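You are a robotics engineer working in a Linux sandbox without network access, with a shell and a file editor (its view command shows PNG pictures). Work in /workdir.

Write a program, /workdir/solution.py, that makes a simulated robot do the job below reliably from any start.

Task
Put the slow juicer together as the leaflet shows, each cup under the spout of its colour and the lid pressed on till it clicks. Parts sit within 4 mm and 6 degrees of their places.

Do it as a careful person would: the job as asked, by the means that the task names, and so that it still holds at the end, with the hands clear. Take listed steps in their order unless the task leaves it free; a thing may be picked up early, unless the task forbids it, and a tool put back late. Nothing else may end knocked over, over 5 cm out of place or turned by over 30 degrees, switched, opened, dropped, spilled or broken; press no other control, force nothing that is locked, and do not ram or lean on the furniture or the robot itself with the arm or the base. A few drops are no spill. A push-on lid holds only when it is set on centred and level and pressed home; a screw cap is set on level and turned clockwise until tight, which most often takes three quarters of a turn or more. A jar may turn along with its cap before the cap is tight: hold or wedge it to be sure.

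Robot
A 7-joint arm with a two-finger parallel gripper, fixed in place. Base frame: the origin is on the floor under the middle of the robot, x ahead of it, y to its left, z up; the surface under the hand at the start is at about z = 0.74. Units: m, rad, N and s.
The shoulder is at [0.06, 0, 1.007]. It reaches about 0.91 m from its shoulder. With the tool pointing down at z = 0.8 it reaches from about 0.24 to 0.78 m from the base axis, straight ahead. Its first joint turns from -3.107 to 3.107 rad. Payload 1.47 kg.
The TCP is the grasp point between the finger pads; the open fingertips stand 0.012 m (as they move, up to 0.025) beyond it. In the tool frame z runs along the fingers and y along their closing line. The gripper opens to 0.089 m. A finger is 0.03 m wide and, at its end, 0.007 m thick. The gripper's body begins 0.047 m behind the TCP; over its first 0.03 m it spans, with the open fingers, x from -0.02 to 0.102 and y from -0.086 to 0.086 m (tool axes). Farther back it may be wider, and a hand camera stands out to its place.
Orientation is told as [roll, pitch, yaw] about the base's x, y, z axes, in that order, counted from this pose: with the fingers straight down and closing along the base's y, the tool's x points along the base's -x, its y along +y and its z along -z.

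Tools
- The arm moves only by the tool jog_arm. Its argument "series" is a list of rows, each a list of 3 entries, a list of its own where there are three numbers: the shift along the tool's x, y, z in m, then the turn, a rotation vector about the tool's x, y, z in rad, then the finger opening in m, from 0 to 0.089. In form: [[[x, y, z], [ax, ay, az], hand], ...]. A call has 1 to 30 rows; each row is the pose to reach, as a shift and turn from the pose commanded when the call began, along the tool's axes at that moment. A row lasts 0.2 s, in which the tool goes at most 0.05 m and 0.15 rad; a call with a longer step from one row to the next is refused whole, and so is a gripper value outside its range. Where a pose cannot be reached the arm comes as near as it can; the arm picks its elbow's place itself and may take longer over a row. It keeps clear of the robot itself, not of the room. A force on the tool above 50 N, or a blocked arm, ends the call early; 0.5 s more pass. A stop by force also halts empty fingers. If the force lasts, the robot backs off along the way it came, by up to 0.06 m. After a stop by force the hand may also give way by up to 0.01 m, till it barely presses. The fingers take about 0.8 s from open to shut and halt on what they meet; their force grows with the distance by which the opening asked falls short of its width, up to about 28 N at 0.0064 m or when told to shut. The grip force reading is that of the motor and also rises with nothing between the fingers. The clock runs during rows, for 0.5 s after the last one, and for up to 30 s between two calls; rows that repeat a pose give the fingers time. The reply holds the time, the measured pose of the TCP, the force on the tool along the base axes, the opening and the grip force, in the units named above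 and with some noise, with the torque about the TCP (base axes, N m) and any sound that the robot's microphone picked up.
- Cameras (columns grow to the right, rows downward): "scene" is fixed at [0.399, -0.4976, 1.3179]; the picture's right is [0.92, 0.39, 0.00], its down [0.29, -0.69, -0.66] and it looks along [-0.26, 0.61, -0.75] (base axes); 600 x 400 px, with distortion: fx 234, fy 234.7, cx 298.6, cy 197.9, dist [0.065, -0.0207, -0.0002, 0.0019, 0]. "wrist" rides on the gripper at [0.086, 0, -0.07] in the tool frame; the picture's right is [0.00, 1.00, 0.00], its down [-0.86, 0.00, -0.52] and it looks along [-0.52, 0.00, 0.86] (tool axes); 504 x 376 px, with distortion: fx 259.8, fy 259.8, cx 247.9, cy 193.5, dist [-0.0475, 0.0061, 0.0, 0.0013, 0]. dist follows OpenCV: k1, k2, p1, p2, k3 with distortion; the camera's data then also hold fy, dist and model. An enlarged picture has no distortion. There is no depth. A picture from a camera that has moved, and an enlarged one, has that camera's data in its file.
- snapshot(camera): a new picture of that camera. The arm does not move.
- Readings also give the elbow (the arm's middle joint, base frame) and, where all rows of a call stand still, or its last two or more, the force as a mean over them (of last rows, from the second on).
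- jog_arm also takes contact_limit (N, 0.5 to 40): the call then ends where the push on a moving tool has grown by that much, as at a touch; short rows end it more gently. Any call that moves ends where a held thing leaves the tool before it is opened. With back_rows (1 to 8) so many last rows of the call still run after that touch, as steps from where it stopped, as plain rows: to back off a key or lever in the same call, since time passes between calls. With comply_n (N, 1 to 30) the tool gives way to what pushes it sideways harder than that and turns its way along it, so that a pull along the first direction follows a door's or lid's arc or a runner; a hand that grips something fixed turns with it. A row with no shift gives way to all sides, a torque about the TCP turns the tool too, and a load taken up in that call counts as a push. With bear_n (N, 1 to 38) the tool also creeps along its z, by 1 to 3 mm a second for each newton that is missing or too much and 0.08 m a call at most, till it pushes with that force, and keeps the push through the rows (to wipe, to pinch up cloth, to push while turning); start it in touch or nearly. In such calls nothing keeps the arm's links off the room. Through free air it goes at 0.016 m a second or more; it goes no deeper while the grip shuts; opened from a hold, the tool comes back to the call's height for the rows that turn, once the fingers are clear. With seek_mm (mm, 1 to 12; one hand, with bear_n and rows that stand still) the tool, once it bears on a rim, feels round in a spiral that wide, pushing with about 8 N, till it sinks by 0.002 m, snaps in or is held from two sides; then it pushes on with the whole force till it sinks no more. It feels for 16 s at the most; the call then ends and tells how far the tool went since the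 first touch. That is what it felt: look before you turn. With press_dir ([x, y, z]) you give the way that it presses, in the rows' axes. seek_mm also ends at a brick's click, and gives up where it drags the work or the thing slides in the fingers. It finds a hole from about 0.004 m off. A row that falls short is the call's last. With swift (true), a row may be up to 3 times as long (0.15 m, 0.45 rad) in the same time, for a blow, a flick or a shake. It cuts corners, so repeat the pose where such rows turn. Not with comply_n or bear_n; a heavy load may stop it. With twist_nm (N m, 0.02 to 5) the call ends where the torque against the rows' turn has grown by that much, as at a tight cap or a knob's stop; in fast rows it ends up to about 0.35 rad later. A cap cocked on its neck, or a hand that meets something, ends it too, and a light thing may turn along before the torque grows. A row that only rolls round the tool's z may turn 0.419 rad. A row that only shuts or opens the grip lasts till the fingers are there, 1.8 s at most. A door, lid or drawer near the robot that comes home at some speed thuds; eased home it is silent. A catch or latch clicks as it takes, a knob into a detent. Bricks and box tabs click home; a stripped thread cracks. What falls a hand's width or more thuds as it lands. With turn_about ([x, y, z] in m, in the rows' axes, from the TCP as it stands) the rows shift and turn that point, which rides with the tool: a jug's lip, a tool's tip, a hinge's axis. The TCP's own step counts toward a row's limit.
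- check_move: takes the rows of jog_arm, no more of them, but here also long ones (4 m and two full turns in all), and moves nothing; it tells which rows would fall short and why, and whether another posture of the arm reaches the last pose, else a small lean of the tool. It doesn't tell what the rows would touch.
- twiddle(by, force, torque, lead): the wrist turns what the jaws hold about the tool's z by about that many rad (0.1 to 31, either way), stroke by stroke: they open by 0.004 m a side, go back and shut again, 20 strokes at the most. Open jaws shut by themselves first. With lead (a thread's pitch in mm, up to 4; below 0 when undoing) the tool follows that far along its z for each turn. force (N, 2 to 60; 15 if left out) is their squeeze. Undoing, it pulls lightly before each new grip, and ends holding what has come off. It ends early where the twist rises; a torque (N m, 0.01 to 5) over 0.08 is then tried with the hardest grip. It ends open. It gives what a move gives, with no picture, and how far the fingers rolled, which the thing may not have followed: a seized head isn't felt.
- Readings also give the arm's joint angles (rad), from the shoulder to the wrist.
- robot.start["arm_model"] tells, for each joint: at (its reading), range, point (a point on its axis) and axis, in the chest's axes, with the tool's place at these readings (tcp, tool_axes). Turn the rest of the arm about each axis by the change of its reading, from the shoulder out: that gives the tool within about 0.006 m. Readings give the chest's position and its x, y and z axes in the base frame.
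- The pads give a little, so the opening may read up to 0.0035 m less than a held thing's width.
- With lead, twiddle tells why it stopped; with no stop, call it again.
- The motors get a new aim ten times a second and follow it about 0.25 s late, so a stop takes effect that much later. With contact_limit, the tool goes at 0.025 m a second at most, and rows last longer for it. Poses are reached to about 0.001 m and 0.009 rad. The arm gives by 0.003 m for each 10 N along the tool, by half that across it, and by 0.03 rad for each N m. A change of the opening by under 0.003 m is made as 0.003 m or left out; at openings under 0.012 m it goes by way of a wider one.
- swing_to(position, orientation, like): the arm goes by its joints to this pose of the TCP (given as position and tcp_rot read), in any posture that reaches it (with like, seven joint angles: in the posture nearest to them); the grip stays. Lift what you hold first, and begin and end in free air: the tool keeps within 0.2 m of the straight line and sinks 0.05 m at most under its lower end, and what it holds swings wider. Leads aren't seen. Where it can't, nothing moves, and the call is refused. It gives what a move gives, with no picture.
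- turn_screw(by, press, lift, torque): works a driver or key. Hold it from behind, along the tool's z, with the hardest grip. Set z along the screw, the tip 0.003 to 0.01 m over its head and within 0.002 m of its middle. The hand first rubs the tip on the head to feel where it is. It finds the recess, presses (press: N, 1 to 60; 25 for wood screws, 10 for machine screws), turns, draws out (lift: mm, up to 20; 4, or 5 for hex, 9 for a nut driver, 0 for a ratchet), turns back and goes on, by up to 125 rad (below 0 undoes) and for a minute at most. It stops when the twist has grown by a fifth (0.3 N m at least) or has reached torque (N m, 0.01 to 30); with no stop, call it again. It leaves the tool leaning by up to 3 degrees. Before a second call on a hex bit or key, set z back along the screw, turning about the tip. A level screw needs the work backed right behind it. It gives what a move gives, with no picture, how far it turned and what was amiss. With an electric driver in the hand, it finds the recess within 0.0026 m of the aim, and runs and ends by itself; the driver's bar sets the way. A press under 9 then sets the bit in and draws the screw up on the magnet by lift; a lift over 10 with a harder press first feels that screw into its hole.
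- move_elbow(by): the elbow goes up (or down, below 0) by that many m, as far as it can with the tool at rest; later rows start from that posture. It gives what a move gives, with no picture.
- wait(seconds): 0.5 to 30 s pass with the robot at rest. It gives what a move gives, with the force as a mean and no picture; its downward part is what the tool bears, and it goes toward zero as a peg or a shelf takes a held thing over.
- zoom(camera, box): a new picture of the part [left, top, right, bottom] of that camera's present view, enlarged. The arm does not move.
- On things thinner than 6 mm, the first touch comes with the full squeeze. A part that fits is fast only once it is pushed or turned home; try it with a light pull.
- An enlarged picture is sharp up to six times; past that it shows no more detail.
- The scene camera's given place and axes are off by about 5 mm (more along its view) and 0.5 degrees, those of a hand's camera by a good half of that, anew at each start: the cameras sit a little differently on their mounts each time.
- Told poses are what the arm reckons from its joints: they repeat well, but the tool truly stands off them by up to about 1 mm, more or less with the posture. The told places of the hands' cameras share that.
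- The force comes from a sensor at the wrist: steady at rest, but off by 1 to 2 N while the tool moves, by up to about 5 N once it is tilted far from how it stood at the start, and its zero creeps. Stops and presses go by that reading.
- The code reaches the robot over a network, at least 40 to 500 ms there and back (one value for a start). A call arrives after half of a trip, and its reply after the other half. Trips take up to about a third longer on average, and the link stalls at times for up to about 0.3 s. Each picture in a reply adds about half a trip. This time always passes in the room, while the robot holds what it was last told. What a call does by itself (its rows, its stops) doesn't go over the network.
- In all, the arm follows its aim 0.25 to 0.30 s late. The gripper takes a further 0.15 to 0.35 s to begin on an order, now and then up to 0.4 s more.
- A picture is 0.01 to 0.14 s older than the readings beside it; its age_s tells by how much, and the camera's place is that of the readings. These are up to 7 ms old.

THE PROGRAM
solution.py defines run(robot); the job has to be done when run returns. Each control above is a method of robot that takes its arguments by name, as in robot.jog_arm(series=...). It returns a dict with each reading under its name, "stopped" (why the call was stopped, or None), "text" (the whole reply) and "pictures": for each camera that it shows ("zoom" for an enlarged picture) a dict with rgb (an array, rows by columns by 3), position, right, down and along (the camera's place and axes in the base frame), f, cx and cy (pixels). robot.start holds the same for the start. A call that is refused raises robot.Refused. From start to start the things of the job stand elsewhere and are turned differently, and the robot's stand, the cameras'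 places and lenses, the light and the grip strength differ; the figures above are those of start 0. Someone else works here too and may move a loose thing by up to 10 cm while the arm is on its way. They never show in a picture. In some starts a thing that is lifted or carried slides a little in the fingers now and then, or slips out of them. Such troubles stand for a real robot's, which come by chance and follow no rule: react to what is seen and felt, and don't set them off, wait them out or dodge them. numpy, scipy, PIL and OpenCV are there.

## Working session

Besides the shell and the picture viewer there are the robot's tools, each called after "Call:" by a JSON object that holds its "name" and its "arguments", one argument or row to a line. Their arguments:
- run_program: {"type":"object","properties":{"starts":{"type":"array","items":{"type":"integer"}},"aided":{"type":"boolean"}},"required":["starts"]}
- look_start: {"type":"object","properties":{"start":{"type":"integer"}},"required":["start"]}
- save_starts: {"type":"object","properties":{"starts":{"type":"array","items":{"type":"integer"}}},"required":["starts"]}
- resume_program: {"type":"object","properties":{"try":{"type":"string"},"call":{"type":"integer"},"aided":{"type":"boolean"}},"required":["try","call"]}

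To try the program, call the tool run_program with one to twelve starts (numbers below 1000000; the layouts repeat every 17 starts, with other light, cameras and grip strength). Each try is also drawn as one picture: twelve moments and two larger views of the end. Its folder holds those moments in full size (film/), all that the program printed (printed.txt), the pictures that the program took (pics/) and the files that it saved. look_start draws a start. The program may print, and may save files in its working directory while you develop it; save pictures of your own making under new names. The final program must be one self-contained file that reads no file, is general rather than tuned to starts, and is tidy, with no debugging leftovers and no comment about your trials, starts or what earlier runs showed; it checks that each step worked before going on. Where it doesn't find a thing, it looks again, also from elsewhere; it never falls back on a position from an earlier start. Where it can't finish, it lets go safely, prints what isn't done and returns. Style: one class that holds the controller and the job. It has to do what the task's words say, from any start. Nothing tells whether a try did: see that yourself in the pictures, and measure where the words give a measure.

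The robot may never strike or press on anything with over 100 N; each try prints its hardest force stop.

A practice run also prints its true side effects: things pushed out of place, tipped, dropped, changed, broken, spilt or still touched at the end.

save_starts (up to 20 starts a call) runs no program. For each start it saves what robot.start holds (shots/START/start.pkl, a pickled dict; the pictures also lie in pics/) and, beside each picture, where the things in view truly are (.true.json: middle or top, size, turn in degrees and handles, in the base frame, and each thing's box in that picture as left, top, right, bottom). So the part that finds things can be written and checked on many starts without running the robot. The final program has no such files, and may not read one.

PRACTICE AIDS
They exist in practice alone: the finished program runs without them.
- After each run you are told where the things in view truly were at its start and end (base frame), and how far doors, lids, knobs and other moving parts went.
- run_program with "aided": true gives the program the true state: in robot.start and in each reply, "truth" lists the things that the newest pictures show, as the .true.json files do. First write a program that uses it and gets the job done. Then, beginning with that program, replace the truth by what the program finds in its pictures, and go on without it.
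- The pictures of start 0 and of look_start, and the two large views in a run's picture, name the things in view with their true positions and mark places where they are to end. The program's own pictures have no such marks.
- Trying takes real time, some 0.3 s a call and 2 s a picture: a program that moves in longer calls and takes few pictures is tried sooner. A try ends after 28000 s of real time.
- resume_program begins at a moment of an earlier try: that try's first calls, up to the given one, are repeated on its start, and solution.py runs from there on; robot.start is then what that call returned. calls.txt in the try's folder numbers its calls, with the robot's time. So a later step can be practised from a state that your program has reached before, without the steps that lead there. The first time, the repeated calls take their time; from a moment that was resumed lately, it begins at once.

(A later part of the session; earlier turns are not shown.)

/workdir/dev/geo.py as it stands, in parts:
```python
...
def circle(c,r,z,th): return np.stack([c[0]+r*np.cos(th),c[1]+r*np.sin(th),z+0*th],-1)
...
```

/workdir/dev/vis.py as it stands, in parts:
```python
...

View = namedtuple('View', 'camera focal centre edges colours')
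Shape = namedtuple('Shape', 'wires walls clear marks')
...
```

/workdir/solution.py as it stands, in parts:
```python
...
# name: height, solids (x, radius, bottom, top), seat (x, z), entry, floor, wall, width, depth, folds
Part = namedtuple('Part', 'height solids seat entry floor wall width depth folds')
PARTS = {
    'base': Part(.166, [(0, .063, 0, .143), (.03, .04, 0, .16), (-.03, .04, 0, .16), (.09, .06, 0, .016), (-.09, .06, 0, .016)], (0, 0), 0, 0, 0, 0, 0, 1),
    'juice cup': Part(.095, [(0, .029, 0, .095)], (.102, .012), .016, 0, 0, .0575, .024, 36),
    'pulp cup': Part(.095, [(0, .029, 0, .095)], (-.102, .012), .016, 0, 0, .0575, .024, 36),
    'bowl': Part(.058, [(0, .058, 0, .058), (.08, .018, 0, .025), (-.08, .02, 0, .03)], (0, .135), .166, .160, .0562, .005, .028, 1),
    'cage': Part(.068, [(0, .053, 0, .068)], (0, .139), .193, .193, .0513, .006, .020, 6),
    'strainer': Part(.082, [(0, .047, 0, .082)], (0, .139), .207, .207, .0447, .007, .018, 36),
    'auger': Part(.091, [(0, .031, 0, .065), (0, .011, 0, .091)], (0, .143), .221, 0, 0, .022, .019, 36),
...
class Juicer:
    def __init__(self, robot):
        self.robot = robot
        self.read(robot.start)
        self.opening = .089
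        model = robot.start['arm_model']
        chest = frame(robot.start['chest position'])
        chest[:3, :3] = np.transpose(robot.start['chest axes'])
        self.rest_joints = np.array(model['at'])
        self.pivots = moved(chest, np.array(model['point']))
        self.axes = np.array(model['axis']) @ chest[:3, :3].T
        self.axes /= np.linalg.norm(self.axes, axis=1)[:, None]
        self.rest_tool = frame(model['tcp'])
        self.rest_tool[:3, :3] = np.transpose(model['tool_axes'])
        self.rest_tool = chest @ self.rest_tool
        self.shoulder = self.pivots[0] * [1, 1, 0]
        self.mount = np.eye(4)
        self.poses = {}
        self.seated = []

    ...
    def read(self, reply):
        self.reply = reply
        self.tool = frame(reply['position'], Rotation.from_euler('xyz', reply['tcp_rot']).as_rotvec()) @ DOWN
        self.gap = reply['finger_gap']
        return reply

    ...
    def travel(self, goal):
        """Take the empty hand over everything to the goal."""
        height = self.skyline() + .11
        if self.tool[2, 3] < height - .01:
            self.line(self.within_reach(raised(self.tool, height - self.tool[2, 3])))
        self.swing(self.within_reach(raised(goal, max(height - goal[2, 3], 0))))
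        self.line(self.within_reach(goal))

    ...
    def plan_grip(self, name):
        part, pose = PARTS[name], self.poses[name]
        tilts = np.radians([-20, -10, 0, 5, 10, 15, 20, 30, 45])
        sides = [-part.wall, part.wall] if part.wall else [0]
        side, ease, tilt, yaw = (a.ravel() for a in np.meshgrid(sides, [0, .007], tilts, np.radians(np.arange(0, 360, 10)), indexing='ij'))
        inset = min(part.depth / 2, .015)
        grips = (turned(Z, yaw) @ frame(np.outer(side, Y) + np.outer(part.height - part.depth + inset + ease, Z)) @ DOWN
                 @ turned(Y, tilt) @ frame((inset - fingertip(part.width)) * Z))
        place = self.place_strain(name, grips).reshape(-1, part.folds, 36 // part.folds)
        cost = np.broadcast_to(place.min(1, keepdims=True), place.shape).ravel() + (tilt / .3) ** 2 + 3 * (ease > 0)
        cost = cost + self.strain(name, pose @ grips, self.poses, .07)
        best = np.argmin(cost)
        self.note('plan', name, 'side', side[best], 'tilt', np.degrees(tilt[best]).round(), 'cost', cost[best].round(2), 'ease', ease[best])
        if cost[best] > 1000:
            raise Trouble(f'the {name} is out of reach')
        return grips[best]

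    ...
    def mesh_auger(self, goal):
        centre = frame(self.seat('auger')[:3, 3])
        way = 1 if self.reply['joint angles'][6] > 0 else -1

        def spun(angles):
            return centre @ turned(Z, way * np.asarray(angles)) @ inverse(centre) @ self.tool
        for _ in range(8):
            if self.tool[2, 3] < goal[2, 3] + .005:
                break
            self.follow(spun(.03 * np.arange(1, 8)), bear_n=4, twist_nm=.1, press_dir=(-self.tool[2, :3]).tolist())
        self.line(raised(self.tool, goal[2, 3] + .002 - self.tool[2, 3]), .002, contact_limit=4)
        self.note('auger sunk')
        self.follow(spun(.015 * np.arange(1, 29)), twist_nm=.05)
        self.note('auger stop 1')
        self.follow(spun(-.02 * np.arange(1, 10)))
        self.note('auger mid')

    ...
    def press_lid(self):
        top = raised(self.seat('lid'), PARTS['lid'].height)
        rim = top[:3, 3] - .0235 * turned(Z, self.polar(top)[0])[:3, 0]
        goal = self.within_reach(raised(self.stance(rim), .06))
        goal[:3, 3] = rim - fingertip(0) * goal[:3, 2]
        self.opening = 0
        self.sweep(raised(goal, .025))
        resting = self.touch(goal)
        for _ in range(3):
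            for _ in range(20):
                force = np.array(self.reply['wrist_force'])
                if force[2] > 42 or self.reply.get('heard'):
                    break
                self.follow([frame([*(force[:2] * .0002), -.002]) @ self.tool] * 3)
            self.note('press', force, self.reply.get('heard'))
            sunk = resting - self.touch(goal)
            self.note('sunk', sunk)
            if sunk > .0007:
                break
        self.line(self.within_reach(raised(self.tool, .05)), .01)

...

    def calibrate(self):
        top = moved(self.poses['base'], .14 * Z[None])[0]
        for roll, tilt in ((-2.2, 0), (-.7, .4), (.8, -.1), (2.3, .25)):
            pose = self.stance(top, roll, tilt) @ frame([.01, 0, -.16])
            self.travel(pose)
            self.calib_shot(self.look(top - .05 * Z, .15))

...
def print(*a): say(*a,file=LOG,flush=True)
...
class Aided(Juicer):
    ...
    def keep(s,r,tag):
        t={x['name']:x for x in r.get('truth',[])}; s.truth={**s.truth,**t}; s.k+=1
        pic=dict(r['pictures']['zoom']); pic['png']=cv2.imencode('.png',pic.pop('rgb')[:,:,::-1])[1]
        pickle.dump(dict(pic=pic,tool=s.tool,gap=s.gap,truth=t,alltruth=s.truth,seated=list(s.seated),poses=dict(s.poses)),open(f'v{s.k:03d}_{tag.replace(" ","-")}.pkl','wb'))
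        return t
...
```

```bash
cd /workdir/dev && cat > main1.py <<'E'
"""Put the slow juicer together, guided by the wrist camera and the force sensor.

Poses are 4 x 4 matrices in the robot's base frame. A part's frame lies in the middle of its foot, with z up its
axis and x toward the orange side. A grip is the tool's pose in the frame of the part that it holds.
"""
from collections import namedtuple

import cv2
import numpy as np
from scipy.spatial.transform import Rotation

X, Y, Z = np.eye(3)
TABLE = .74
inverse = np.linalg.inv


# Geometry

def frame(shift=(0, 0, 0), turn=(0, 0, 0)):
    shift, turn = np.broadcast_arrays(np.asarray(shift, float), np.asarray(turn, float))
    pose = np.zeros(shift.shape[:-1] + (4, 4))
    pose[..., :3, :3] = Rotation.from_rotvec(turn.reshape(-1, 3).copy()).as_matrix().reshape(*shift.shape, 3)
    pose[..., :3, 3] = shift
    pose[..., 3, 3] = 1
    return pose


def turned(axis, angle):
    return frame(turn=np.multiply.outer(angle, axis))


def raised(pose, by):
    return frame(np.multiply.outer(by, Z)) @ pose


def turn_of(pose):
    return Rotation.from_matrix(pose[..., :3, :3]).as_rotvec()


def moved(pose, points):
    return points @ np.swapaxes(pose[..., :3, :3], -1, -2) + pose[..., None, :3, 3]


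def apart(pose, other):
    """The distance between two poses, seen from above."""
    return np.linalg.norm((pose - other)[..., :2, 3], axis=-1)


def wrap(angle):
    return (angle + np.pi) % (2 * np.pi) - np.pi


def hoop(radius, height, x=0, count=12):
    angle = np.arange(count) * 2 * np.pi / count
    return np.c_[x + radius * np.cos(angle), radius * np.sin(angle), np.full(count, height)]


# The hand

DOWN = turned(Y, np.pi)
CAMERA = np.array([[0, -.8555, -.5177, .086], [1, 0, 0, 0], [0, -.5177, .8555, -.07], [0, 0, 0, 1]])
BODY_BALLS = np.array([(x, y, z, .015) for y in (-.035, 0, .035) for x, z in (
    (-.008, -.062), (.015, -.062), (.04, -.062), (.065, -.062), (.087, -.062), (.087, -.09),
    (-.022, -.078), (-.045, -.089), (-.045, -.11))] + [(0, 0, z, .05) for z in (-.13, -.17, -.21, -.25)])


def fingertip(gap):
    """How far the fingertips stand beyond the grasp point."""
    return np.sqrt(.055 ** 2 - (gap / 2 - .009) ** 2) - .030


def finger_balls(gap):
    """Balls (x, y, z, radius) that cover the fingers and their links."""
    tip, balls = fingertip(gap), []
    for side in (-1, 1):
        balls += [(x, side * (gap / 2 + .0045 + .07 * back), tip - back, .0055 + .07 * back)
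                  for x in (-.011, 0, .011) for back in (.005, .012, .02, .028, .036)]
        pivot = side * (gap / 2 + .013), tip - .045
        for root in ((side * (.05 + .25 * gap), tip - .072), (side * .015, -.065)):
            balls += [(x, y, z, .012) for x in (-.005, .005) for y, z in np.linspace(pivot, root, 5)]
    return np.array(balls)


# The parts

Shape = namedtuple('Shape', 'edges wall solid colour marks usual')
Part = namedtuple('Part', 'height solids seat entry floor wall width depth folds')


def rims(profile, x=0, clear=False):
    """Edge samples (point, direction, the two faces that meet there) of a turned profile of (radius, height)."""
    out = hoop(1, 0, count=48)
    faces = [dr * Z - dz * out for dr, dz in np.diff([profile[-1], *profile, profile[0]], axis=0)]
    return np.vstack([np.stack([x * X + r * out + z * Z, np.cross(Z, out), *((out, -out) if clear else faces[k:k + 2])], 1)
                      for k, (r, z) in enumerate(profile)])


def bar(start, end, *faces):
    span = np.subtract(end, start)
    length = np.linalg.norm(span)
    return np.array([[start + share * span, span / length, *faces] for share in np.linspace(.12, .88, int(length / 3) + 1)])


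def spout(near, far, half, bottom, top):
    levels = (bottom, -Z), (top, Z)
    return np.vstack([bar((near, y, z), (far, y, z), y * Y, face) for y in (-half, half) for z, face in levels]
                     + [bar((far, -half, z), (far, half, z), far * X, face) for z, face in levels])


def shape(edges, wall, colour, marks, usual, solid=True):
    """How a part looks, from mm: its sharp edges, its round wall, points of a known colour and its usual match."""
    edges = np.vstack(edges)
    edges[:, 0] /= 1000
    slices = [(r / 1000, z / 1000, (b[0] - a[0]) / (b[1] - a[1])) for a, b in zip(wall, wall[1:]) if a[1] != b[1]
              for r, z in np.linspace(a, b, int(abs(b[1] - a[1]) / 5) + 4)[1:-1]]
    return Shape(edges, np.array(slices), solid, np.array(colour), marks / 1000, usual)


# Least and most of log red/green, log green/blue and brightness.
ORANGE = (.28, .45, 0), (1, 3, 2)
GREEN = (-1, .3, 0), (-.2, 2, 2)
BROWN = (.06, .03, 0), (.4, .2, 1.36)
GREY = (-.16, -.12, 0), (.14, .11, 1.47)
BLACK = (-.16, -.12, 1.1), (.12, .1, 1.36)

AXIS = np.linspace((0, 0, 10), (0, 0, 85), 12)
CUP = [(26, 95), (28.8, 95), (26.9, 2)]
RING = [(27.8, 16), (32.1, 17.5)]
POSTS = [bar(foot, foot + 40 * Z, Z, -Z) for side in (-.1, .1) for foot in moved(turned(Z, side), hoop(51, 10, count=6))]
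SHAPES = {
    'base': shape([rims([(58.9, 140.5), (62.7, 142)], clear=True), rims(RING, 102, True), rims(RING, -102, True)],
                  [(62.7, 142), (62, 12)], ORANGE, hoop(30, 16, 102), .45),
    'juice cup': shape([rims(CUP)], CUP, ORANGE, AXIS, .42),
    'cage': shape([rims([(49.5, 68.2), (52.7, 68.1), (52.7, 52), (48.9, 52.3)]),
                   rims([(48.9, 8), (52.9, 8), (52.9, 0), (48.9, 0)]), *POSTS],
                  [(52.7, 68), (52.7, 52)], GREEN, hoop(51.4, 66), .35, solid=False),
    'strainer': shape([rims([(42.5, 82), (46.7, 82), (46.7, 64), (30, 1)])],
                      [(46.7, 82), (46.7, 64), (44, 64), (30, 1)], BLACK, hoop(44.8, 80), .4),
    'lid': shape([rims([(21.4, 123.4), (25.4, 125), (25.4, 56.4), (55.8, 55.5), (56.9, 14.4), (62.5, 15.6), (62.2, 5)],
                       clear=True)], [(25.4, 124), (25.4, 56)], GREY, hoop(60, 12), .28, solid=False),
    'bowl': shape([rims([(54.6, 58), (57.8, 57.5), (57.5, 1), (54.4, 4.1), (7.3, 2.6)], clear=True),
                   spout(60, 95.3, 7.3, 14.3, 26.3), spout(-60, -95.5, 12.5, 12.3, 28)],
                  [(57.8, 57), (57.8, 1)], ORANGE, hoop(4, 22, 80), .28, solid=False),
    'auger': shape([rims([(9, 91.4), (11, 89.2), (11, 70.4), (28, 56.4)])],
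                   [(11, 89), (11, 70), (28, 56), (30.5, 50), (27, 20), (22, 0)], BROWN, hoop(19, 55), .33),
    'pusher': shape([rims([(22, 88.2), (25.9, 84), (25.9, 66), (20, 66), (20.1, 3)])],
                    [(25.9, 84), (25.9, 66), (20, 66), (20, 3)], BLACK, AXIS, .36),
    'pulp cup': shape([rims(CUP)], CUP, GREY, AXIS, .42),
}

# solids: the cylinders (x, radius, bottom, top) that hold the part; seat: its place (x, z) on the base;
# entry: the height at which it meets the others; floor: the height that the fingers must stay above;
# wall: the radius at which it is pinched, 0 to take it round; width, depth: of the grip; folds: its symmetry.
PARTS = {
    'base': Part(.166, [(0, .063, 0, .143), (.03, .04, 0, .16), (-.03, .04, 0, .16), (.09, .06, 0, .016),
                        (-.09, .06, 0, .016)], (0, 0), 0, 0, 0, 0, 0, 1),
    'juice cup': Part(.095, [(0, .029, 0, .095)], (.102, .012), .016, 0, 0, .057, .024, 36),
    'pulp cup': Part(.095, [(0, .029, 0, .095)], (-.102, .012), .016, 0, 0, .057, .024, 36),
    'bowl': Part(.058, [(0, .058, 0, .058), (.08, .018, 0, .025), (-.08, .02, 0, .03)],
                 (0, .135), .166, .160, .0562, .005, .028, 1),
    'cage': Part(.068, [(0, .053, 0, .068)], (0, .139), .193, .193, .0513, .006, .020, 6),
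    'strainer': Part(.082, [(0, .047, 0, .082)], (0, .139), .207, .207, .0447, .007, .018, 36),
    'auger': Part(.091, [(0, .031, 0, .065), (0, .011, 0, .091)], (0, .143), .221, 0, 0, .022, .019, 36),
    'lid': Part(.125, [(0, .063, 0, .057), (0, .026, 0, .125)], (0, .1845), .193, 0, 0, .051, .040, 36),
    'pusher': Part(.088, [(0, .026, 0, .088)], (0, .2415), .308, .308, 0, .052, .019, 36),
}
STEPS = list(PARTS)[1:]

# How far a pose may be off, as shifts and turns.
STANDING = [.005, .005, .003, .01, .01, .1]
HELD = [.0015, .0015, .005, .01, .02, .03]
SEATED = [.0015, .0015, .004, .01, .01, .03]
MOUNT = [.002, .002, .002, .005, .005, .005]


# Matching shapes with pictures

View = namedtuple('View', 'camera focal centre edges colours')


def project(view, points):
    return points[..., :2] / np.maximum(points[..., 2:], .005) * view.focal + view.centre


def sample(image, pixels):
    places = pixels.reshape(len(pixels), -1, 2).astype(np.float32)
    return cv2.remap(image, places, None, cv2.INTER_LINEAR).reshape(*pixels.shape[:-1], -1)


def digest(picture, gap):
    """Reduce a picture to thin edges and colours, each with a last layer that is 0 on the fingers."""
    camera = frame(picture['position'])
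    camera[:3, :3] = np.transpose([picture[axis] for axis in ('right', 'down', 'along')])
    view = View(camera, picture['f'], np.array([picture['cx'], picture['cy']]), None, None)
    rgb = picture['rgb'].astype(np.float32)
    tone = cv2.GaussianBlur(np.log(rgb + 80), (0, 0), 1)
    slope = ((cv2.Sobel(tone, -1, 1, 0) + 1j * cv2.Sobel(tone, -1, 0, 1)) ** 2).mean(2)
    size, angle = abs(slope), np.angle(slope)
    pixels, across = np.dstack(np.indices(size.shape)[::-1]), np.dstack([np.cos(angle / 2), np.sin(angle / 2)])
    ridge = size >= np.maximum(sample(size, pixels + across), sample(size, pixels - across))[..., 0]
    strength = 1.5 * ridge * size / (size + 16 * np.percentile(size, 30) + 1e-6)
    edges = cv2.GaussianBlur(np.dstack([strength, strength * np.cos(angle), strength * np.sin(angle)]), (0, 0), .6)
    colours = cv2.GaussianBlur(np.log(rgb + 10), (0, 0), 1.5) @ [[1, 0, .1], [-1, 1, .1], [0, -1, .1]]
    free, balls = np.ones(size.shape, np.uint8), finger_balls(gap)
    places = moved(inverse(CAMERA), balls[:, :3])
    for pixel, radius in zip(project(view, places), view.focal * balls[:, 3] / places[:, 2]):
        cv2.circle(free, pixel.astype(int).tolist(), int(radius) + 2, 0, -1)
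    return view._replace(edges=np.float32(np.dstack([edges, free])), colours=np.float32(np.dstack([colours, free])))


def outline(name, eyes, stride):
    """Points and directions of a part's edges and contours, and whether they show from these eyes."""
    model, eyes = SHAPES[name], eyes[:, None]
    points, along, *faces = model.edges[::stride].swapaxes(0, 1)
    seen = np.any([((eyes - points) * face).sum(-1) > 0 for face in faces], axis=0)
    radius, height, slope = np.tile(model.wall[::stride], (2, 1)).T
    graze = (radius + slope * (eyes[..., 2] - height)) / np.hypot(eyes[..., 0], eyes[..., 1])
    angle = np.arctan2(eyes[..., 1], eyes[..., 0]) + np.repeat([1, -1], len(radius) // 2) * np.arccos(graze.clip(-1, 1))
    out = np.dstack([np.cos(angle), np.sin(angle), 0 * angle])
    points = np.hstack([np.tile(points, (len(eyes), 1, 1)), out * radius[:, None] + np.outer(height, Z)])
    along = np.hstack([np.tile(along, (len(eyes), 1, 1)), out * slope[:, None] + Z])
    seen = np.hstack([seen, abs(graze) < .9])
    ray = eyes - points
    flat, drift = points[..., 0] + 1j * points[..., 1], (ray[..., 0] + 1j * ray[..., 1]) / ray[..., 2]
    for radius, height, _ in model.wall if model.solid else ():
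        rise = height - points[..., 2]
        seen &= (rise * ray[..., 2] <= 0) | (abs(flat + rise * drift) > radius - .0005)
    return points, along, seen


def trace(name, view, placings, reach, stride=1):
    """For a part at these poses in the camera's frame, find the edges within reach (pixels) of its outline."""
    points, along, seen = outline(name, inverse(placings)[:, :3, 3], stride)
    pixels = project(view, moved(placings, points))
    way = project(view, moved(placings, points + .001 * along)) - pixels
    angle = np.arctan2(way[..., :1], -way[..., 1:]).astype(np.float32)
    normals = np.dstack([np.cos(angle), np.sin(angle)])
    offsets = np.arange(-int(2.2 * reach), int(2.2 * reach) + 1, dtype=np.float32)
    across = np.float32(pixels)[:, :, None] + offsets[:, None] * normals[:, :, None]
    strength, cos, sin, free = np.moveaxis(sample(view.edges, across), -1, 0)
    agree = (cos * np.cos(2 * angle) + sin * np.sin(2 * angle)) / (strength + 1e-6)
    support = strength * np.maximum(agree, 0) ** 8 * np.exp(-.5 * (offsets / reach) ** 2)
    shift = (support ** 2 * offsets).sum(-1) / ((support ** 2).sum(-1) + 1e-6)
    seen &= free.min(-1) > .5
    return points, normals, np.minimum(support.max(-1), 1) * seen, shift, seen


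def edge_match(name, views, poses, mount, reach=1.2, stride=1):
    """How well the outline is borne out at each pose; about 1 where the part really is."""
    matches = []
    for some in np.array_split(poses, len(poses) // 500 + 1):
        traces = [trace(name, view, inverse(view.camera @ mount) @ some, reach, stride)[2::2] for view in views]
        found, shown = np.sum(traces, axis=(0, 3))
        matches.append(found / (shown + 30 / stride) / SHAPES[name].usual)
    return np.concatenate(matches)


def colour_match(name, views, poses, mount):
    model, hits, shown = SHAPES[name], .5, 1
    for view in views:
        found = sample(view.colours, project(view, moved(inverse(view.camera @ mount) @ poses, model.marks)))
        excess = np.maximum(model.colour[0] - found[..., :3], found[..., :3] - model.colour[1]).max(-1)
        hits, shown = hits + ((1 - excess / .06).clip(0, 1) * found[..., 3]).sum(1), shown + found[..., 3].sum(1)
    return .4 + .6 * hits / shown


def varied(poses, mount, changes, pivot):
    """Apply changes: six numbers for the part, about the pivot, and perhaps six more for the camera's mount."""
    if changes.shape[-1] > 6:
        mount = mount @ frame(changes[..., 6:9], changes[..., 9:])
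    return poses @ pivot @ frame(changes[..., :3], changes[..., 3:6]) @ inverse(pivot), mount


def fit(name, views, poses, mount, spread, steps, pivot=np.eye(4), widest=4):
    """Pull outlines onto the pictures' edges. Steps are departures from the poses, in units of the spread."""
    count = len(spread)
    for reach in np.geomspace(widest, 1.1, 3 * widest):
        parts, mounts = varied(poses, mount, (steps + .01 * np.eye(count + 1, count, -1)[:, None]) * spread, pivot)
        stiffness, pull = np.eye(count), -steps
        for view in views:
            placings = inverse(view.camera @ mounts) @ parts
            points, normals, support, shift, _ = trace(name, view, placings[0], reach)
            pixels = project(view, moved(placings, points))
            slopes = ((pixels[1:] - pixels[0]) * normals).sum(-1).swapaxes(0, 1) / .01
            weighted = .3 * support[:, None] * slopes
            stiffness, pull = stiffness + weighted @ slopes.swapaxes(1, 2), pull + (weighted * shift[:, None]).sum(-1)
        steps = steps + np.linalg.solve(stiffness, pull[..., None])[..., 0]
    return (*varied(poses, mount, steps * spread, pivot), steps)


def best(options, merits, count):
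    return options[np.argsort(-merits)[:count]]


class Juicer:
    """The controller and the job. Steps that cannot be done raise RuntimeError."""

    def __init__(self, robot):
        self.robot = robot
        self.read(robot.start)
        self.opening = .089
        model = robot.start['arm_model']
        chest = frame(robot.start['chest position'])
        chest[:3, :3] = np.transpose(robot.start['chest axes'])
        tool = frame(model['tcp'])
        tool[:3, :3] = np.transpose(model['tool_axes'])
        self.rest_tool, self.rest_joints = chest @ tool, np.array(model['at'])
        self.pivots = moved(chest, np.array(model['point']))
        self.axes = np.array(model['axis']) @ chest[:3, :3].T
        self.axes /= np.linalg.norm(self.axes, axis=1)[:, None]
        self.shoulder = self.pivots[0] * [1, 1, 0]
        self.random = np.random.default_rng(0)
        self.mount = np.eye(4)
        self.poses = {}
        self.grip = None
        self.done = []

    # Moving the arm

    def read(self, reply):
        self.reply = reply
        self.tool = frame(reply['position'], Rotation.from_euler('xyz', reply['tcp_rot']).as_rotvec()) @ DOWN
        self.gap = reply['finger_gap']

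    def polar(self, pose):
        x, y, z = np.moveaxis(pose[..., :3, 3] - self.shoulder, -1, 0)
        return np.arctan2(y, x), np.hypot(x, y), z

    def solve(self, tools):
        """Elbow-up joint angles for tool poses, whether they reach them, and where the joints then are."""
        azimuth = self.polar(tools)[0]
        joints = np.tile([0, .4, 0, 1.3, 0, 1.4, 0], (len(tools), 1))
        joints[:, 0] = azimuth
        joints[:, 6] = wrap(azimuth - np.arctan2(-tools[:, 0, 1], tools[:, 1, 1]) - np.pi)
        for _ in range(20):
            link, pivots, axes = np.tile(np.eye(4), (len(tools), 1, 1)), [], []
            for pivot, axis, angle in zip(self.pivots, self.axes, (joints - self.rest_joints).T):
                pivots.append(link[:, :3, :3] @ pivot + link[:, :3, 3])
                axes.append(link[:, :3, :3] @ axis)
                link = link @ frame(pivot) @ turned(axis, angle) @ frame(-pivot)
            tool, pivots, axes = link @ self.rest_tool, np.stack(pivots, 1), np.stack(axes, 1)
            slopes = np.dstack([np.cross(axes, tool[:, None, :3, 3] - pivots), .3 * axes])
            slopes[:, 2] = 0
            error = np.hstack([(tools - tool)[:, :3, 3], .3 * turn_of(tools @ inverse(tool))])
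            step = np.linalg.solve(slopes @ slopes.swapaxes(1, 2) + 2e-4 * np.eye(7), slopes @ error[..., None])
            joints += step[..., 0].clip(-.3, .3)
            joints[:, 3] = np.maximum(joints[:, 3], .62)
        joints[:, 6] = wrap(joints[:, 6])
        return joints, np.linalg.norm(error, axis=1) < .001, pivots

    def within_reach(self, pose):
        """The pose, leaning outward just as much as the arm needs to get there."""
        place = frame(pose[:3, 3])
        leans = turned(-turned(Z, self.polar(pose)[0])[:3, 1], np.arange(0, 1.1, .02))
        options = place @ leans @ inverse(place) @ pose
        return options[np.argmax(self.solve(options)[1])]

    def stance(self, place, roll=0., tilt=0.):
        """The tool at a place, pointing down with its camera outward, then rolled and tilted."""
        pose = frame(place)
        return pose @ turned(Z, self.polar(pose)[0] + np.pi - roll) @ DOWN @ turned(Y, tilt)

    def follow(self, path, **options):
        """Run through tool poses. False if the robot stopped early."""
        for some in np.array_split(np.array(path), len(path) // 29 + 1):
            series = [[row[:3, 3].tolist(), turn_of(row).tolist(), self.opening] for row in inverse(self.tool) @ some]
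            self.read(self.robot.jog_arm(series=series, **options))
            if self.reply['stopped']:
                return False
        return True

    def line(self, goal, step=.03, **options):
        shift, turn = (goal - self.tool)[:3, 3], turn_of(inverse(self.tool) @ goal)
        count = int(max(np.linalg.norm(shift) / step, np.linalg.norm(turn) / .1)) + 1
        share = np.minimum(np.arange(1, count + 2) / count, 1)[:, None]
        return self.follow(frame(share * shift) @ self.tool @ frame(turn=share * turn), **options)

    def rise(self, by, step=.03):
        return self.line(self.within_reach(raised(self.tool, by)), step)

    def sweep(self, goal):
        """Go smoothly round the robot to the goal, turning the wrist the way that its range allows."""
        ends = np.array([self.tool, goal])
        azimuth, radius, height = self.polar(ends)
        change = goal[:3, :3] @ self.tool[:3, :3].T
        twist = np.arctan2(change[1, 0] - change[0, 1], change[0, 0] + change[1, 1])
        unwound = np.diff(azimuth - self.solve(ends)[0][:, 6])[0]
        twist = unwound + wrap(twist - unwound)
        lean = turn_of(inverse(turned(Z, twist) @ self.tool) @ goal)
        length = np.linalg.norm([np.diff(azimuth) * radius.max(), np.diff(radius), np.diff(height)])
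        count = int(max(length / .025, np.hypot(twist, np.linalg.norm(lean)) / .075)) + 2
        share = (1 - np.cos(np.pi * np.arange(1, count + 1) / count)) / 2
        azimuth, radius, height = (start + share * (end - start) for start, end in (azimuth, radius, height))
        path = turned(Z, share * twist) @ self.tool @ frame(turn=np.outer(share, lean))
        for _ in range(12):
            path[:, :3, 3] = self.shoulder + np.c_[radius * np.cos(azimuth), radius * np.sin(azimuth), height]
            if self.solve(path[:-1])[1].all():
                break
            radius = radius - .01 * np.sin(np.pi * share)
        return self.follow(path)

    def set_opening(self, opening):
        self.opening = opening
        self.follow([self.tool] * 2)

    def skyline(self, without=None):
        return max([TABLE + PARTS['base'].height]
                   + [pose[2, 3] + PARTS[name].height for name, pose in self.poses.items() if name != without])

    def travel(self, goal):
        """Take the empty hand over everything to the goal."""
        height = self.skyline() + .11
        if self.tool[2, 3] < height - .01:
            self.rise(height - self.tool[2, 3])
        over = self.within_reach(raised(goal, max(height - goal[2, 3], 0)))
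        angles = Rotation.from_matrix((over @ DOWN)[:3, :3]).as_euler('xyz')
        try:
            self.read(self.robot.swing_to(position=over[:3, 3].tolist(), orientation=angles.tolist(),
                                          like=self.solve(over[None])[0][0].tolist()))
        except self.robot.Refused:
            self.sweep(over)
        self.line(self.within_reach(goal))

    # Seeing

    def look(self, box):
        return digest(self.robot.zoom(camera='wrist', box=list(box))['pictures']['zoom'], self.gap)

    def look_at(self, name, pose):
        part = PARTS[name]
        x, y, z = (inverse(self.tool @ CAMERA) @ pose @ [0, 0, .55 * part.height, 1])[:3]
        radius = max(abs(solid[0]) + solid[1] for solid in part.solids) + .04
        size = np.array([504, 376])
        half = size * min(260 / 376 * radius / z, .5)
        middle = np.clip([248 + 260 * x / z, 193 + 260 * y / z], half, size - half)
        return self.look(np.r_[middle - half, middle + half].tolist())

    def overview(self, azimuth, radius=.455):
        self.travel(self.stance(self.shoulder + [radius * np.cos(azimuth), radius * np.sin(azimuth), 1.25], tilt=.45))
        return self.look([85, 0, 419, 250])

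    def measure(self, name, pose, spread, pivot=np.eye(4)):
        """The exact pose of a part that should be near this one, or None if it is not there."""
        views = [self.look_at(name, pose)]
        steps = self.random.normal(size=(400, 6)) * np.linspace(0, 1.4, 400)[:, None]
        rough = edge_match(name, views, varied(pose, self.mount, steps * spread, pivot)[0], self.mount, 3, 3)
        poses, _, steps = fit(name, views, pose, self.mount, spread, np.vstack([steps[0], best(steps, rough, 9)]), pivot)
        matches = edge_match(name, views, poses, self.mount)
        k = np.argmax(matches - .005 * (steps ** 2).sum(1))
        self.note('measure', name, matches[k], pose, poses[k])
        return poses[k] if matches[k] > .45 else None

    def search(self, name, views):
        """Scan pictures for a part that stands on the table or a tray, and note its pose if it is there."""
        part, found = PARTS[name], []
        for view in views:
            camera, pixels = view.camera @ self.mount, np.mgrid[0:504:5, 0:376:5].reshape(2, -1).T
            rays = np.c_[(pixels - view.centre) / view.focal, np.ones(len(pixels))] @ camera[:3, :3].T
            places = camera[:3, 3] + rays * (TABLE + .7 * part.height - camera[2, 3]) / rays[:, 2:]
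            poses = frame(places * [1, 1, 0] + (TABLE + .003) * Z)
            for other, pose in self.poses.items():
                poses = poses[apart(poses, pose) > PARTS[other].solids[0][1] + part.solids[0][1] - .02]
            found.append(best(poses, edge_match(name, [view], poses, self.mount, 2.5, 4), 30 + 7 * part.folds))
        poses = (np.vstack(found)[:, None] @ turned(Z, np.radians(range(0, 360 // part.folds, 10)))).reshape(-1, 4, 4)
        rough = edge_match(name, views, poses, self.mount, 2.5, 4) * colour_match(name, views, poses, self.mount)
        poses = fit(name, views, best(poses, rough, 30), self.mount, STANDING, np.zeros((30, 6)), widest=3)[0]
        matches = edge_match(name, views, poses, self.mount) * colour_match(name, views, poses, self.mount)
        self.note('search', name, matches.max(), poses[matches.argmax()], poses[matches.argmax()])
        if matches.max() > .6:
            self.poses[name] = poses[matches.argmax()]
        return name in self.poses

    def find(self, name):
        """Look for a part round where it was last seen, then all over the table."""
        last = self.poses.pop(name, self.tool)
        azimuth, radius, _ = self.polar(last)
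        stands = [(azimuth, radius - .06), (azimuth - .25, radius - .12), (azimuth + .25, radius)]
        stands += [(azimuth, radius) for radius in (.4, .55) for azimuth in np.radians(range(-60, 121, 30))]
        for azimuth, radius in stands:
            if self.search(name, [self.overview(azimuth + self.random.uniform(-.05, .05), np.clip(radius, .3, .55))]):
                return
        raise RuntimeError(f'the {name} was not found')

    def calibrate(self):
        """Measure the base from four sides, and with it how the camera sits on the hand."""
        views = []
        top = self.poses['base'][:3, 3] + .14 * Z
        for roll, tilt in ((-2.2, 0), (-.7, .4), (.8, -.1), (2.3, .25)):
            self.travel(self.stance(top, roll, tilt) @ frame([.01, 0, -.16]))
            views.append(self.look_at('base', self.poses['base']))
        level = frame(self.poses['base'][:3, 3], turn_of(self.poses['base']) * Z)
        poses, mounts, _ = fit('base', views, level @ turned(Z, [0, np.pi]), self.mount,
                               [.005, .005, .003, 0, 0, .05] + MOUNT, np.zeros((2, 12)), widest=7)
        k = np.argmax(colour_match('base', views, poses, mounts))
        self.poses['base'], self.mount = poses[k], mounts[k]
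        match = edge_match('base', views, poses[k:k + 1], self.mount)[0]
        self.note('calibrate', 'base', match, level, poses[k])
        return match > .8

    def survey(self):
        views = [self.overview(azimuth) for azimuth in np.radians([-25, 10, 45, 80])]
        if not (self.search('base', views) and self.calibrate()):
            self.find('base')
            if not self.calibrate():
                raise RuntimeError('the base could not be measured')
        for name in [name for name in list(SHAPES)[1:] if not self.search(name, views)]:
            self.find(name)

    # Planning grips

    def seat(self, name):
        x, z = PARTS[name].seat
        return self.poses['base'] @ frame([x, 0, z])

    def turns(self, name):
        return turned(Z, np.arange(PARTS[name].folds) * 2 * np.pi / PARTS[name].folds)

    def release_gap(self, name):
        return PARTS[name].width + .022

    def clearance(self, name, pose, points, radii):
        x, y, z = np.moveaxis(moved(inverse(pose), points), -1, 0)
        return np.min([np.maximum(np.hypot(x - middle, y) - radius, np.maximum(z - top, bottom - z)) - radii
                       for middle, radius, bottom, top in PARTS[name].solids], axis=(0, 2))

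    def strain(self, name, tools, poses, rise):
        """A cost for each tool pose at a part: for little room, a wound-up wrist or a stretched arm."""
        joints, reached, pivots = self.solve(tools)
        high_joints, high_reached, _ = self.solve(raised(tools, rise))
        fingers = finger_balls(self.release_gap(name))
        forearm = np.linspace(pivots[:, 3], pivots[:, 5], 6, axis=1)
        body = np.hstack([moved(tools, BODY_BALLS[:, :3]), forearm]), np.r_[BODY_BALLS[:, 3], [.055] * 6]
        hand = np.hstack([moved(tools, fingers[:, :3]), body[0]]), np.r_[fingers[:, 3], body[1]]
        room = np.min([self.clearance(other, pose, *(body if other == name else hand)) for other, pose in poses.items()]
                      + [(hand[0][..., 2] - hand[1]).min(1) - TABLE], axis=0)
        wound = abs(joints[:, 6]) + (.6 if name == 'auger' else 0)
        stretched = np.maximum(.95 - np.minimum(joints[:, 3], high_joints[:, 3]), 0)
        return (6 * np.maximum(1 - room / .015, 0) ** 2 + 50 * (room < .002) + (wound / 2.2) ** 6
                + (stretched / .3) ** 2 + 1000 * ~(reached & high_reached))

    def place_strain(self, name, grips):
        seat = self.seat(name)
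        poses = {other: pose for other, pose in self.poses.items() if other != name and apart(pose, seat) > .02}
        return self.strain(name, seat @ grips, poses, PARTS[name].entry + .025 - PARTS[name].seat[1])

    def plan_grip(self, name):
        """The grip that suits both the part's present place and its seat best."""
        part = PARTS[name]
        side, ease, tilt, yaw = (axis.ravel() for axis in np.meshgrid(
            np.unique([-part.wall, part.wall]), [0, .007], np.radians([-20, -10, 0, 5, 10, 15, 20, 30, 45]),
            np.radians(range(0, 360, 10)), indexing='ij'))
        inset = min(part.depth / 2, .015)
        grips = (turned(Z, yaw) @ frame(np.outer(side, Y) + np.outer(part.height - part.depth + inset + ease, Z))
                 @ DOWN @ turned(Y, tilt) @ frame((inset - fingertip(part.width)) * Z))
        place = self.place_strain(name, grips).reshape(-1, part.folds, 36 // part.folds)
        cost = np.broadcast_to(place.min(1, keepdims=True), place.shape).ravel() + (tilt / .3) ** 2 + 3 * (ease > 0)
        cost = cost + self.strain(name, self.poses[name] @ grips, self.poses, .07)
        k = cost.argmin(); self.note('plan', name, side[k], np.degrees(tilt[k]).round(), cost[k].round(1), ease[k])
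        if cost.min() > 1000:
            raise RuntimeError(f'the {name} is out of reach')
        return grips[cost.argmin()]

    # Handling parts

    def still_there(self, name, leeway):
        """Measure a loose part anew; if it is gone, clear the hand and find it."""
        known = self.poses[name]
        pose = self.measure(name, known, STANDING)
        if pose is None:
            self.rise(.07)
            self.find(name)
            return False
        self.poses[name] = pose
        return apart(pose, known) < leeway

    def holding(self, name):
        return abs(self.gap - PARTS[name].width) < .0035

    def pick(self, name):
        grip = self.plan_grip(name)
        self.opening = self.release_gap(name)
        goal = self.poses[name] @ grip
        self.travel(raised(goal, self.poses[name][2, 3] + .175 - goal[2, 3]))
        if not self.still_there(name, .015):
            return False
        goal = self.poses[name] @ grip
        free = (self.line(raised(goal, PARTS[name].depth + .015), .01, contact_limit=8)
                and self.line(goal, .003, contact_limit=5))
        if not (self.still_there(name, .004) and free):
            return False
        self.set_opening(0)
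        if not self.holding(name):
            self.let_go(name)
            return False
        self.grip = inverse(self.poses[name]) @ self.tool
        return True

    def check_grip(self, name):
        """Measure how the part sits in the fingers now. False if it is lost or cannot be made out."""
        pivot = frame(self.grip[:3, 3]) @ turned(Z, np.arctan2(-self.grip[0, 1], self.grip[1, 1]))
        self.poses[name] = self.tool @ inverse(self.grip)
        for doubt in (1, 3):
            pose = self.measure(name, self.poses[name], doubt * np.array(HELD), pivot) if self.holding(name) else None
            if pose is not None:
                self.poses[name], self.grip = pose, inverse(pose) @ self.tool
                return True
        return False

    def carry(self, name, place):
        """Lift the held part over everything and bring it above a place."""
        self.rise(max(TABLE + .15 - self.poses[name][2, 3], .02), .015)
        if not self.check_grip(name):
            return False
        hover = raised(place, self.skyline(name) + .02 - place[2, 3]) @ self.grip
        high = raised(self.tool, hover[2, 3] + .015 - self.tool[2, 3])
        for goal in (high, raised(hover, .015)):
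            if not self.sweep(self.within_reach(goal)):
                return False
        self.line(self.within_reach(hover), .015)
        return self.check_grip(name)

    def lower(self, name, pose, step, force):
        """Bring the held part to a pose, or as far as it goes freely, and measure it there."""
        goal, fingers = pose @ self.grip, finger_balls(PARTS[name].width)
        lowest = (moved(goal, fingers[:, :3])[:, 2] - fingers[:, 3]).min()
        goal = raised(goal, max(self.poses['base'][2, 3] + PARTS[name].floor + .002 - lowest, 0))
        self.line(goal, step, contact_limit=force)
        left = self.tool[2, 3] - goal[2, 3]
        return left

    def insert(self, name, seat):
        """Lower the held part into its seat, trying a little to each side where it catches."""
        part = PARTS[name]
        entry = raised(seat, part.entry + .006 - part.seat[1])
        if self.poses[name][2, 3] > entry[2, 3] + .025:
            self.lower(name, raised(entry, .012), .005, 5)
            if not self.check_grip(name):
                return False
        for nudge in frame(np.vstack([0 * Z, hoop(.0012, 0, count=4), hoop(.0025, 0, count=6)])):
            for _ in range(3):
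                self.line(nudge @ entry @ self.grip, .005)
                if apart(self.tool @ inverse(self.grip), nudge @ entry) < .0005:
                    break
            left = self.lower(name, nudge @ seat, .002, 4)
            before = self.grip
            if not self.check_grip(name):
                return False
            left -= (self.grip - before)[2, 3]
            self.note('left', name, round(left * 1e3, 1))
            if self.mesh_auger(seat) if name == 'auger' else left < .009:
                return True
        return False

    def mesh_auger(self, seat):
        """Turn the auger till it drops onto the hex shaft, then set it in the middle of its play."""
        way = 1 if self.reply['joint angles'][6] > 0 else -1
        home = (seat @ self.grip)[2, 3]

        def spun(angles):
            return seat @ turned(Z, way * angles) @ inverse(seat) @ self.tool
        for _ in range(8):
            if self.tool[2, 3] < home + .005:
                self.line(raised(self.tool, home + .002 - self.tool[2, 3]), .002, contact_limit=4)
                self.follow(spun(.015 * np.arange(1, 29)), twist_nm=.05)
                self.follow(spun(-.02 * np.arange(1, 10)))
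                return True
            self.follow(spun(.03 * np.arange(1, 8)), bear_n=4, twist_nm=.1, press_dir=(-self.tool[2, :3]).tolist())
        return False

    def let_go(self, name):
        self.grip = None
        self.set_opening(self.release_gap(name))
        self.rise(PARTS[name].depth + .012, .01)
        self.rise(max(.04, TABLE + .21 - self.tool[2, 3]))

    def put_back(self, name, spot):
        """Stand the held part on a free spot, unless it has left the fingers."""
        if self.holding(name):
            self.poses[name] = self.tool @ inverse(self.grip)
            self.rise(max(self.skyline(name) + .03 - self.poses[name][2, 3], 0), .015)
            self.sweep(self.within_reach(raised(spot, self.skyline(name) + .03 - spot[2, 3]) @ self.grip))
            self.line(raised(spot, -.005) @ self.grip, .005, contact_limit=4)
        self.poses[name] = self.tool @ inverse(self.grip)
        self.let_go(name)

    def is_seated(self, name, seat):
        pose = self.measure(name, seat, SEATED)
        if pose is None:
            return False
        self.poses[name] = pose
        off = inverse(seat) @ pose
        return apart(pose, seat) < .003 and abs(off[2, 3]) < .004 and np.linalg.norm(turn_of(off)) < .07

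    def install(self, name):
        for _ in range(8):
            if not self.pick(name):
                continue
            spot = self.poses[name]
            seat = self.seat(name) @ self.turns(name)[np.argmin(self.place_strain(name, self.turns(name) @ self.grip))]
            if self.carry(name, seat) and self.insert(name, seat):
                seat = seat @ turned(Z, turn_of(inverse(seat) @ self.tool @ inverse(self.grip))[2] * (name == 'auger'))
                self.let_go(name)
                if self.is_seated(name, seat):
                    return
            else:
                self.put_back(name, spot)
                self.find(name)
        raise RuntimeError(f'the {name} would not go into its place')

    def touch(self, pose):
        """The tool's height when it bears lightly on what is at this pose."""
        self.line(raised(pose, .005), .005)
        self.line(raised(pose, -.006), .0006, contact_limit=3)
        self.follow([raised(self.tool, -.002)] * 3)
        return self.tool[2, 3]

    def press_lid(self):
        """Press on the chute's rim with shut fingers till the lid clicks and stays lower than it lay."""
        top = raised(self.seat('lid'), PARTS['lid'].height)
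        rim = top[:3, 3] - .0235 * turned(Z, self.polar(top)[0])[:3, 0]
        goal = self.within_reach(raised(self.stance(rim), .06))
        goal[:3, 3] = rim - fingertip(0) * goal[:3, 2]
        self.opening = 0
        self.sweep(raised(goal, .025))
        resting = self.touch(goal)
        for _ in range(3):
            for _ in range(20):
                force = np.array(self.reply['wrist_force'])
                if force[2] > 42 or self.reply.get('heard'):
                    break
                self.follow([frame([*(force[:2] * .0002), -.002]) @ self.tool] * 3)
            self.note('press', force, self.reply.get('heard'))
            sunk = resting - self.touch(goal)
            self.note('sunk', round(sunk * 1e3, 1))
            if sunk > .0005:
                self.rise(.05, .01)
                return
        raise RuntimeError('the lid did not click')

    def work(self):
        try:
            self.survey()
            for name in STEPS:
                self.install(name)
                if name == 'lid':
                    self.press_lid()
                self.done.append(name)
        except (RuntimeError, self.robot.Refused) as trouble:
            print(f'Stopped: {trouble}. Not done:', ', '.join(name for name in STEPS if name not in self.done))
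        self.travel(self.stance(self.shoulder + [.35, 0, 1.2]))

    def note(self, *a):
        pass


def run(robot):
    Juicer(robot).work()
E
cat > aid1.py <<'E'


import pickle, time, sys
LOG=open('log.txt','w')
def log(*a): print(*a,file=LOG,flush=True)
NAMES={'base':'juicer motor base','juice cup':'juice cup','pulp cup':'pulp cup','bowl':'juicing bowl','cage':'wiper cage','strainer':'strainer basket','auger':'auger','lid':'feed chute lid','pusher':'pusher'}
class Spy:
    def __init__(s,robot): s.r=robot; s.start=robot.start; s.Refused=robot.Refused; s.n=0; s.truth={}; s.now={}; s.job=None
    def __getattr__(s,k):
        def f(**kw):
            try: r=getattr(s.r,k)(**kw)
            except s.Refused as e: s.n+=1; log('REFUSED',k,str(e)[:200]); raise
            s.n+=1
            if k=='zoom':
                s.now={x['name']:x for x in r.get('truth',[])}; s.truth={**s.truth,**s.now}
                fr=sys._getframe(1); st=[]; name=''
                while fr: st.append(fr.f_code.co_name); name=name or fr.f_locals.get('name',''); fr=fr.f_back
                tag=next(x for x in st if x not in('look','look_at','measure','<listcomp>'))
                pic=dict(r['pictures']['zoom']); pic['png']=cv2.imencode('.png',pic.pop('rgb')[:,:,::-1])[1]; j=s.job
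                pickle.dump(dict(pic=pic,tool=j.tool,gap=j.gap,truth=s.now,alltruth=s.truth,poses=dict(j.poses),mount=j.mount,grip=j.grip),open(f'v{s.n:03d}_{name.replace(" ","-")}_{tag.replace("_","")}.pkl','wb'))
                s.tag=tag
            else:
                skip=('time','position','tcp_rot','wrist_force','wrist_torque','finger_gap','grip_force','joint angles','elbow','chest position','chest axes',"joints allow a turn about the tool's z of",'mean force')
                extra=[x[:110] for x in r['text'].split('\n') if x.split(':')[0] not in skip]
                log(f'  #{s.n}',k[:3],len(kw.get('series',[])),{a:b for a,b in kw.items() if a in('contact_limit','bear_n','twist_nm')} or '','t',r['time'],r['position'],r['tcp_rot'],'F',r['wrist_force'],'T',r['wrist_torque'],'g',r['finger_gap'],'q',np.round(r['joint angles'],2)[[2,3,6]].tolist(),extra or '')
            return r
        return f
class Watched(Juicer):
    def note(s,*a):
        if a[0] in('measure','search','calibrate'):
            kind,name,q,p0,p=a; t=(s.robot.now if kind=='measure' else s.robot.truth).get(NAMES[name]); c=moved(p,PARTS[name].height/2*Z[None])[0]
            d=inverse(p0)@p
            log(kind if kind!='measure' else s.robot.tag,name,f'#{s.robot.n} q {q:.2f} d',((p-p0)[:3,3]*1e3).round(1),np.degrees(turn_of(d)).round(1),'at',c.round(4),*(('err',((c-t['centre'])*1e3).round(1),'ttilt',t['tilt'],'tyaw',t['yaw'],'yaw',round(np.degrees(np.arctan2(p[1,0],p[0,0])),1)) if t else ()))
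        else: log(*a)
def run(robot):
    spy=Spy(robot); spy.job=Watched(spy); t=time.process_time()
    spy.job.work()
    for n,x in spy.truth.items(): log('END',n,x['centre'],x['yaw'],x['tilt'],x['foot_top_z'])
    log('CPU',time.process_time()-t,'DONE',spy.job.done)
E
cat main1.py aid1.py > ../solution.py; cd ..; python -c "import solution"; rm -f log.txt
```

```text
(no output)
```

Call:
{"name": "run_program", "arguments": {
  "starts": [35,67],
  "aided": true
}}

```text
start 35: the program ran to its end; ended at 409 s after 237 calls; force stops 0; side effects: none; picture: runs/017_start35/film.png
truly, at the start (base frame, m): juicer motor base middle [0.345, 0.43, 0.823], turned -45.0 degrees; juice cup middle [0.318, 0.237, 0.787], turned -21.0 degrees; pulp cup middle [0.157, 0.417, 0.787], turned 36.0 degrees; juicing bowl middle [0.146, 0.626, 0.774], turned -45.0 degrees; wiper cage middle [-0.008, 0.651, 0.779], turned -45.0 degrees; strainer basket middle [0.536, 0.274, 0.786], turned -64.0 degrees; auger middle [0.501, 0.125, 0.79], turned -39.0 degrees; pusher middle [0.559, 0.05, 0.789], turned -97.0 degrees; feed chute lid middle [0.632, 0.15, 0.807], turned -39.0 degrees; white drying tray middle [0.551, 0.164, 0.746], turned -39.0 degrees; slow juicer leaflet middle [0.579, 0.608, 0.873], turned -50.0 degrees
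truly, at the end (base frame, m): juicer motor base middle [0.345, 0.43, 0.823], turned -45.0 degrees; juice cup middle [0.416, 0.358, 0.799], turned -91.0 degrees; pulp cup middle [0.272, 0.502, 0.799], turned 101.0 degrees; juicing bowl middle [0.345, 0.43, 0.904], turned -45.0 degrees; wiper cage middle [0.346, 0.43, 0.913], turned -104.0 degrees; strainer basket middle [0.345, 0.43, 0.92], turned -30.0 degrees; auger middle [0.345, 0.43, 0.928], turned 16.0 degrees; pusher middle [0.344, 0.43, 1.026], turned -47.0 degrees; feed chute lid middle [0.345, 0.43, 0.985], turned 5.0 degrees

start 67: the program ran to its end; ended at 504 s after 261 calls; force stops 0; side effects: none; picture: runs/017_start67/film.png
truly, at the start (base frame, m): juicer motor base middle [0.698, 0.103, 0.823], turned -172.0 degrees; juice cup middle [0.621, -0.064, 0.792], turned -55.0 degrees; pulp cup middle [0.555, 0.249, 0.787], turned 29.0 degrees; juicing bowl middle [0.717, 0.389, 0.774], turned -90.0 degrees; wiper cage middle [0.625, 0.515, 0.779], turned -90.0 degrees; strainer basket middle [0.724, -0.086, 0.786], turned -93.0 degrees; auger middle [0.606, -0.155, 0.79], turned -93.0 degrees; pusher middle [0.585, -0.255, 0.789], turned -93.0 degrees; feed chute lid middle [0.703, -0.246, 0.807], turned -93.0 degrees
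truly, at the end (base frame, m): juicer motor base middle [0.698, 0.103, 0.823], turned -172.0 degrees; juice cup middle [0.596, 0.089, 0.799], turned -17.0 degrees; pulp cup middle [0.798, 0.117, 0.799], turned -7.0 degrees; juicing bowl middle [0.698, 0.103, 0.904], turned -172.0 degrees; wiper cage middle [0.699, 0.103, 0.913], turned -171.0 degrees; strainer basket middle [0.698, 0.103, 0.92], turned -45.0 degrees; auger middle [0.698, 0.102, 0.928], turned -50.0 degrees; pusher middle [0.697, 0.103, 1.026], turned -55.0 degrees; feed chute lid middle [0.698, 0.103, 0.985], turned -70.0 degrees
```

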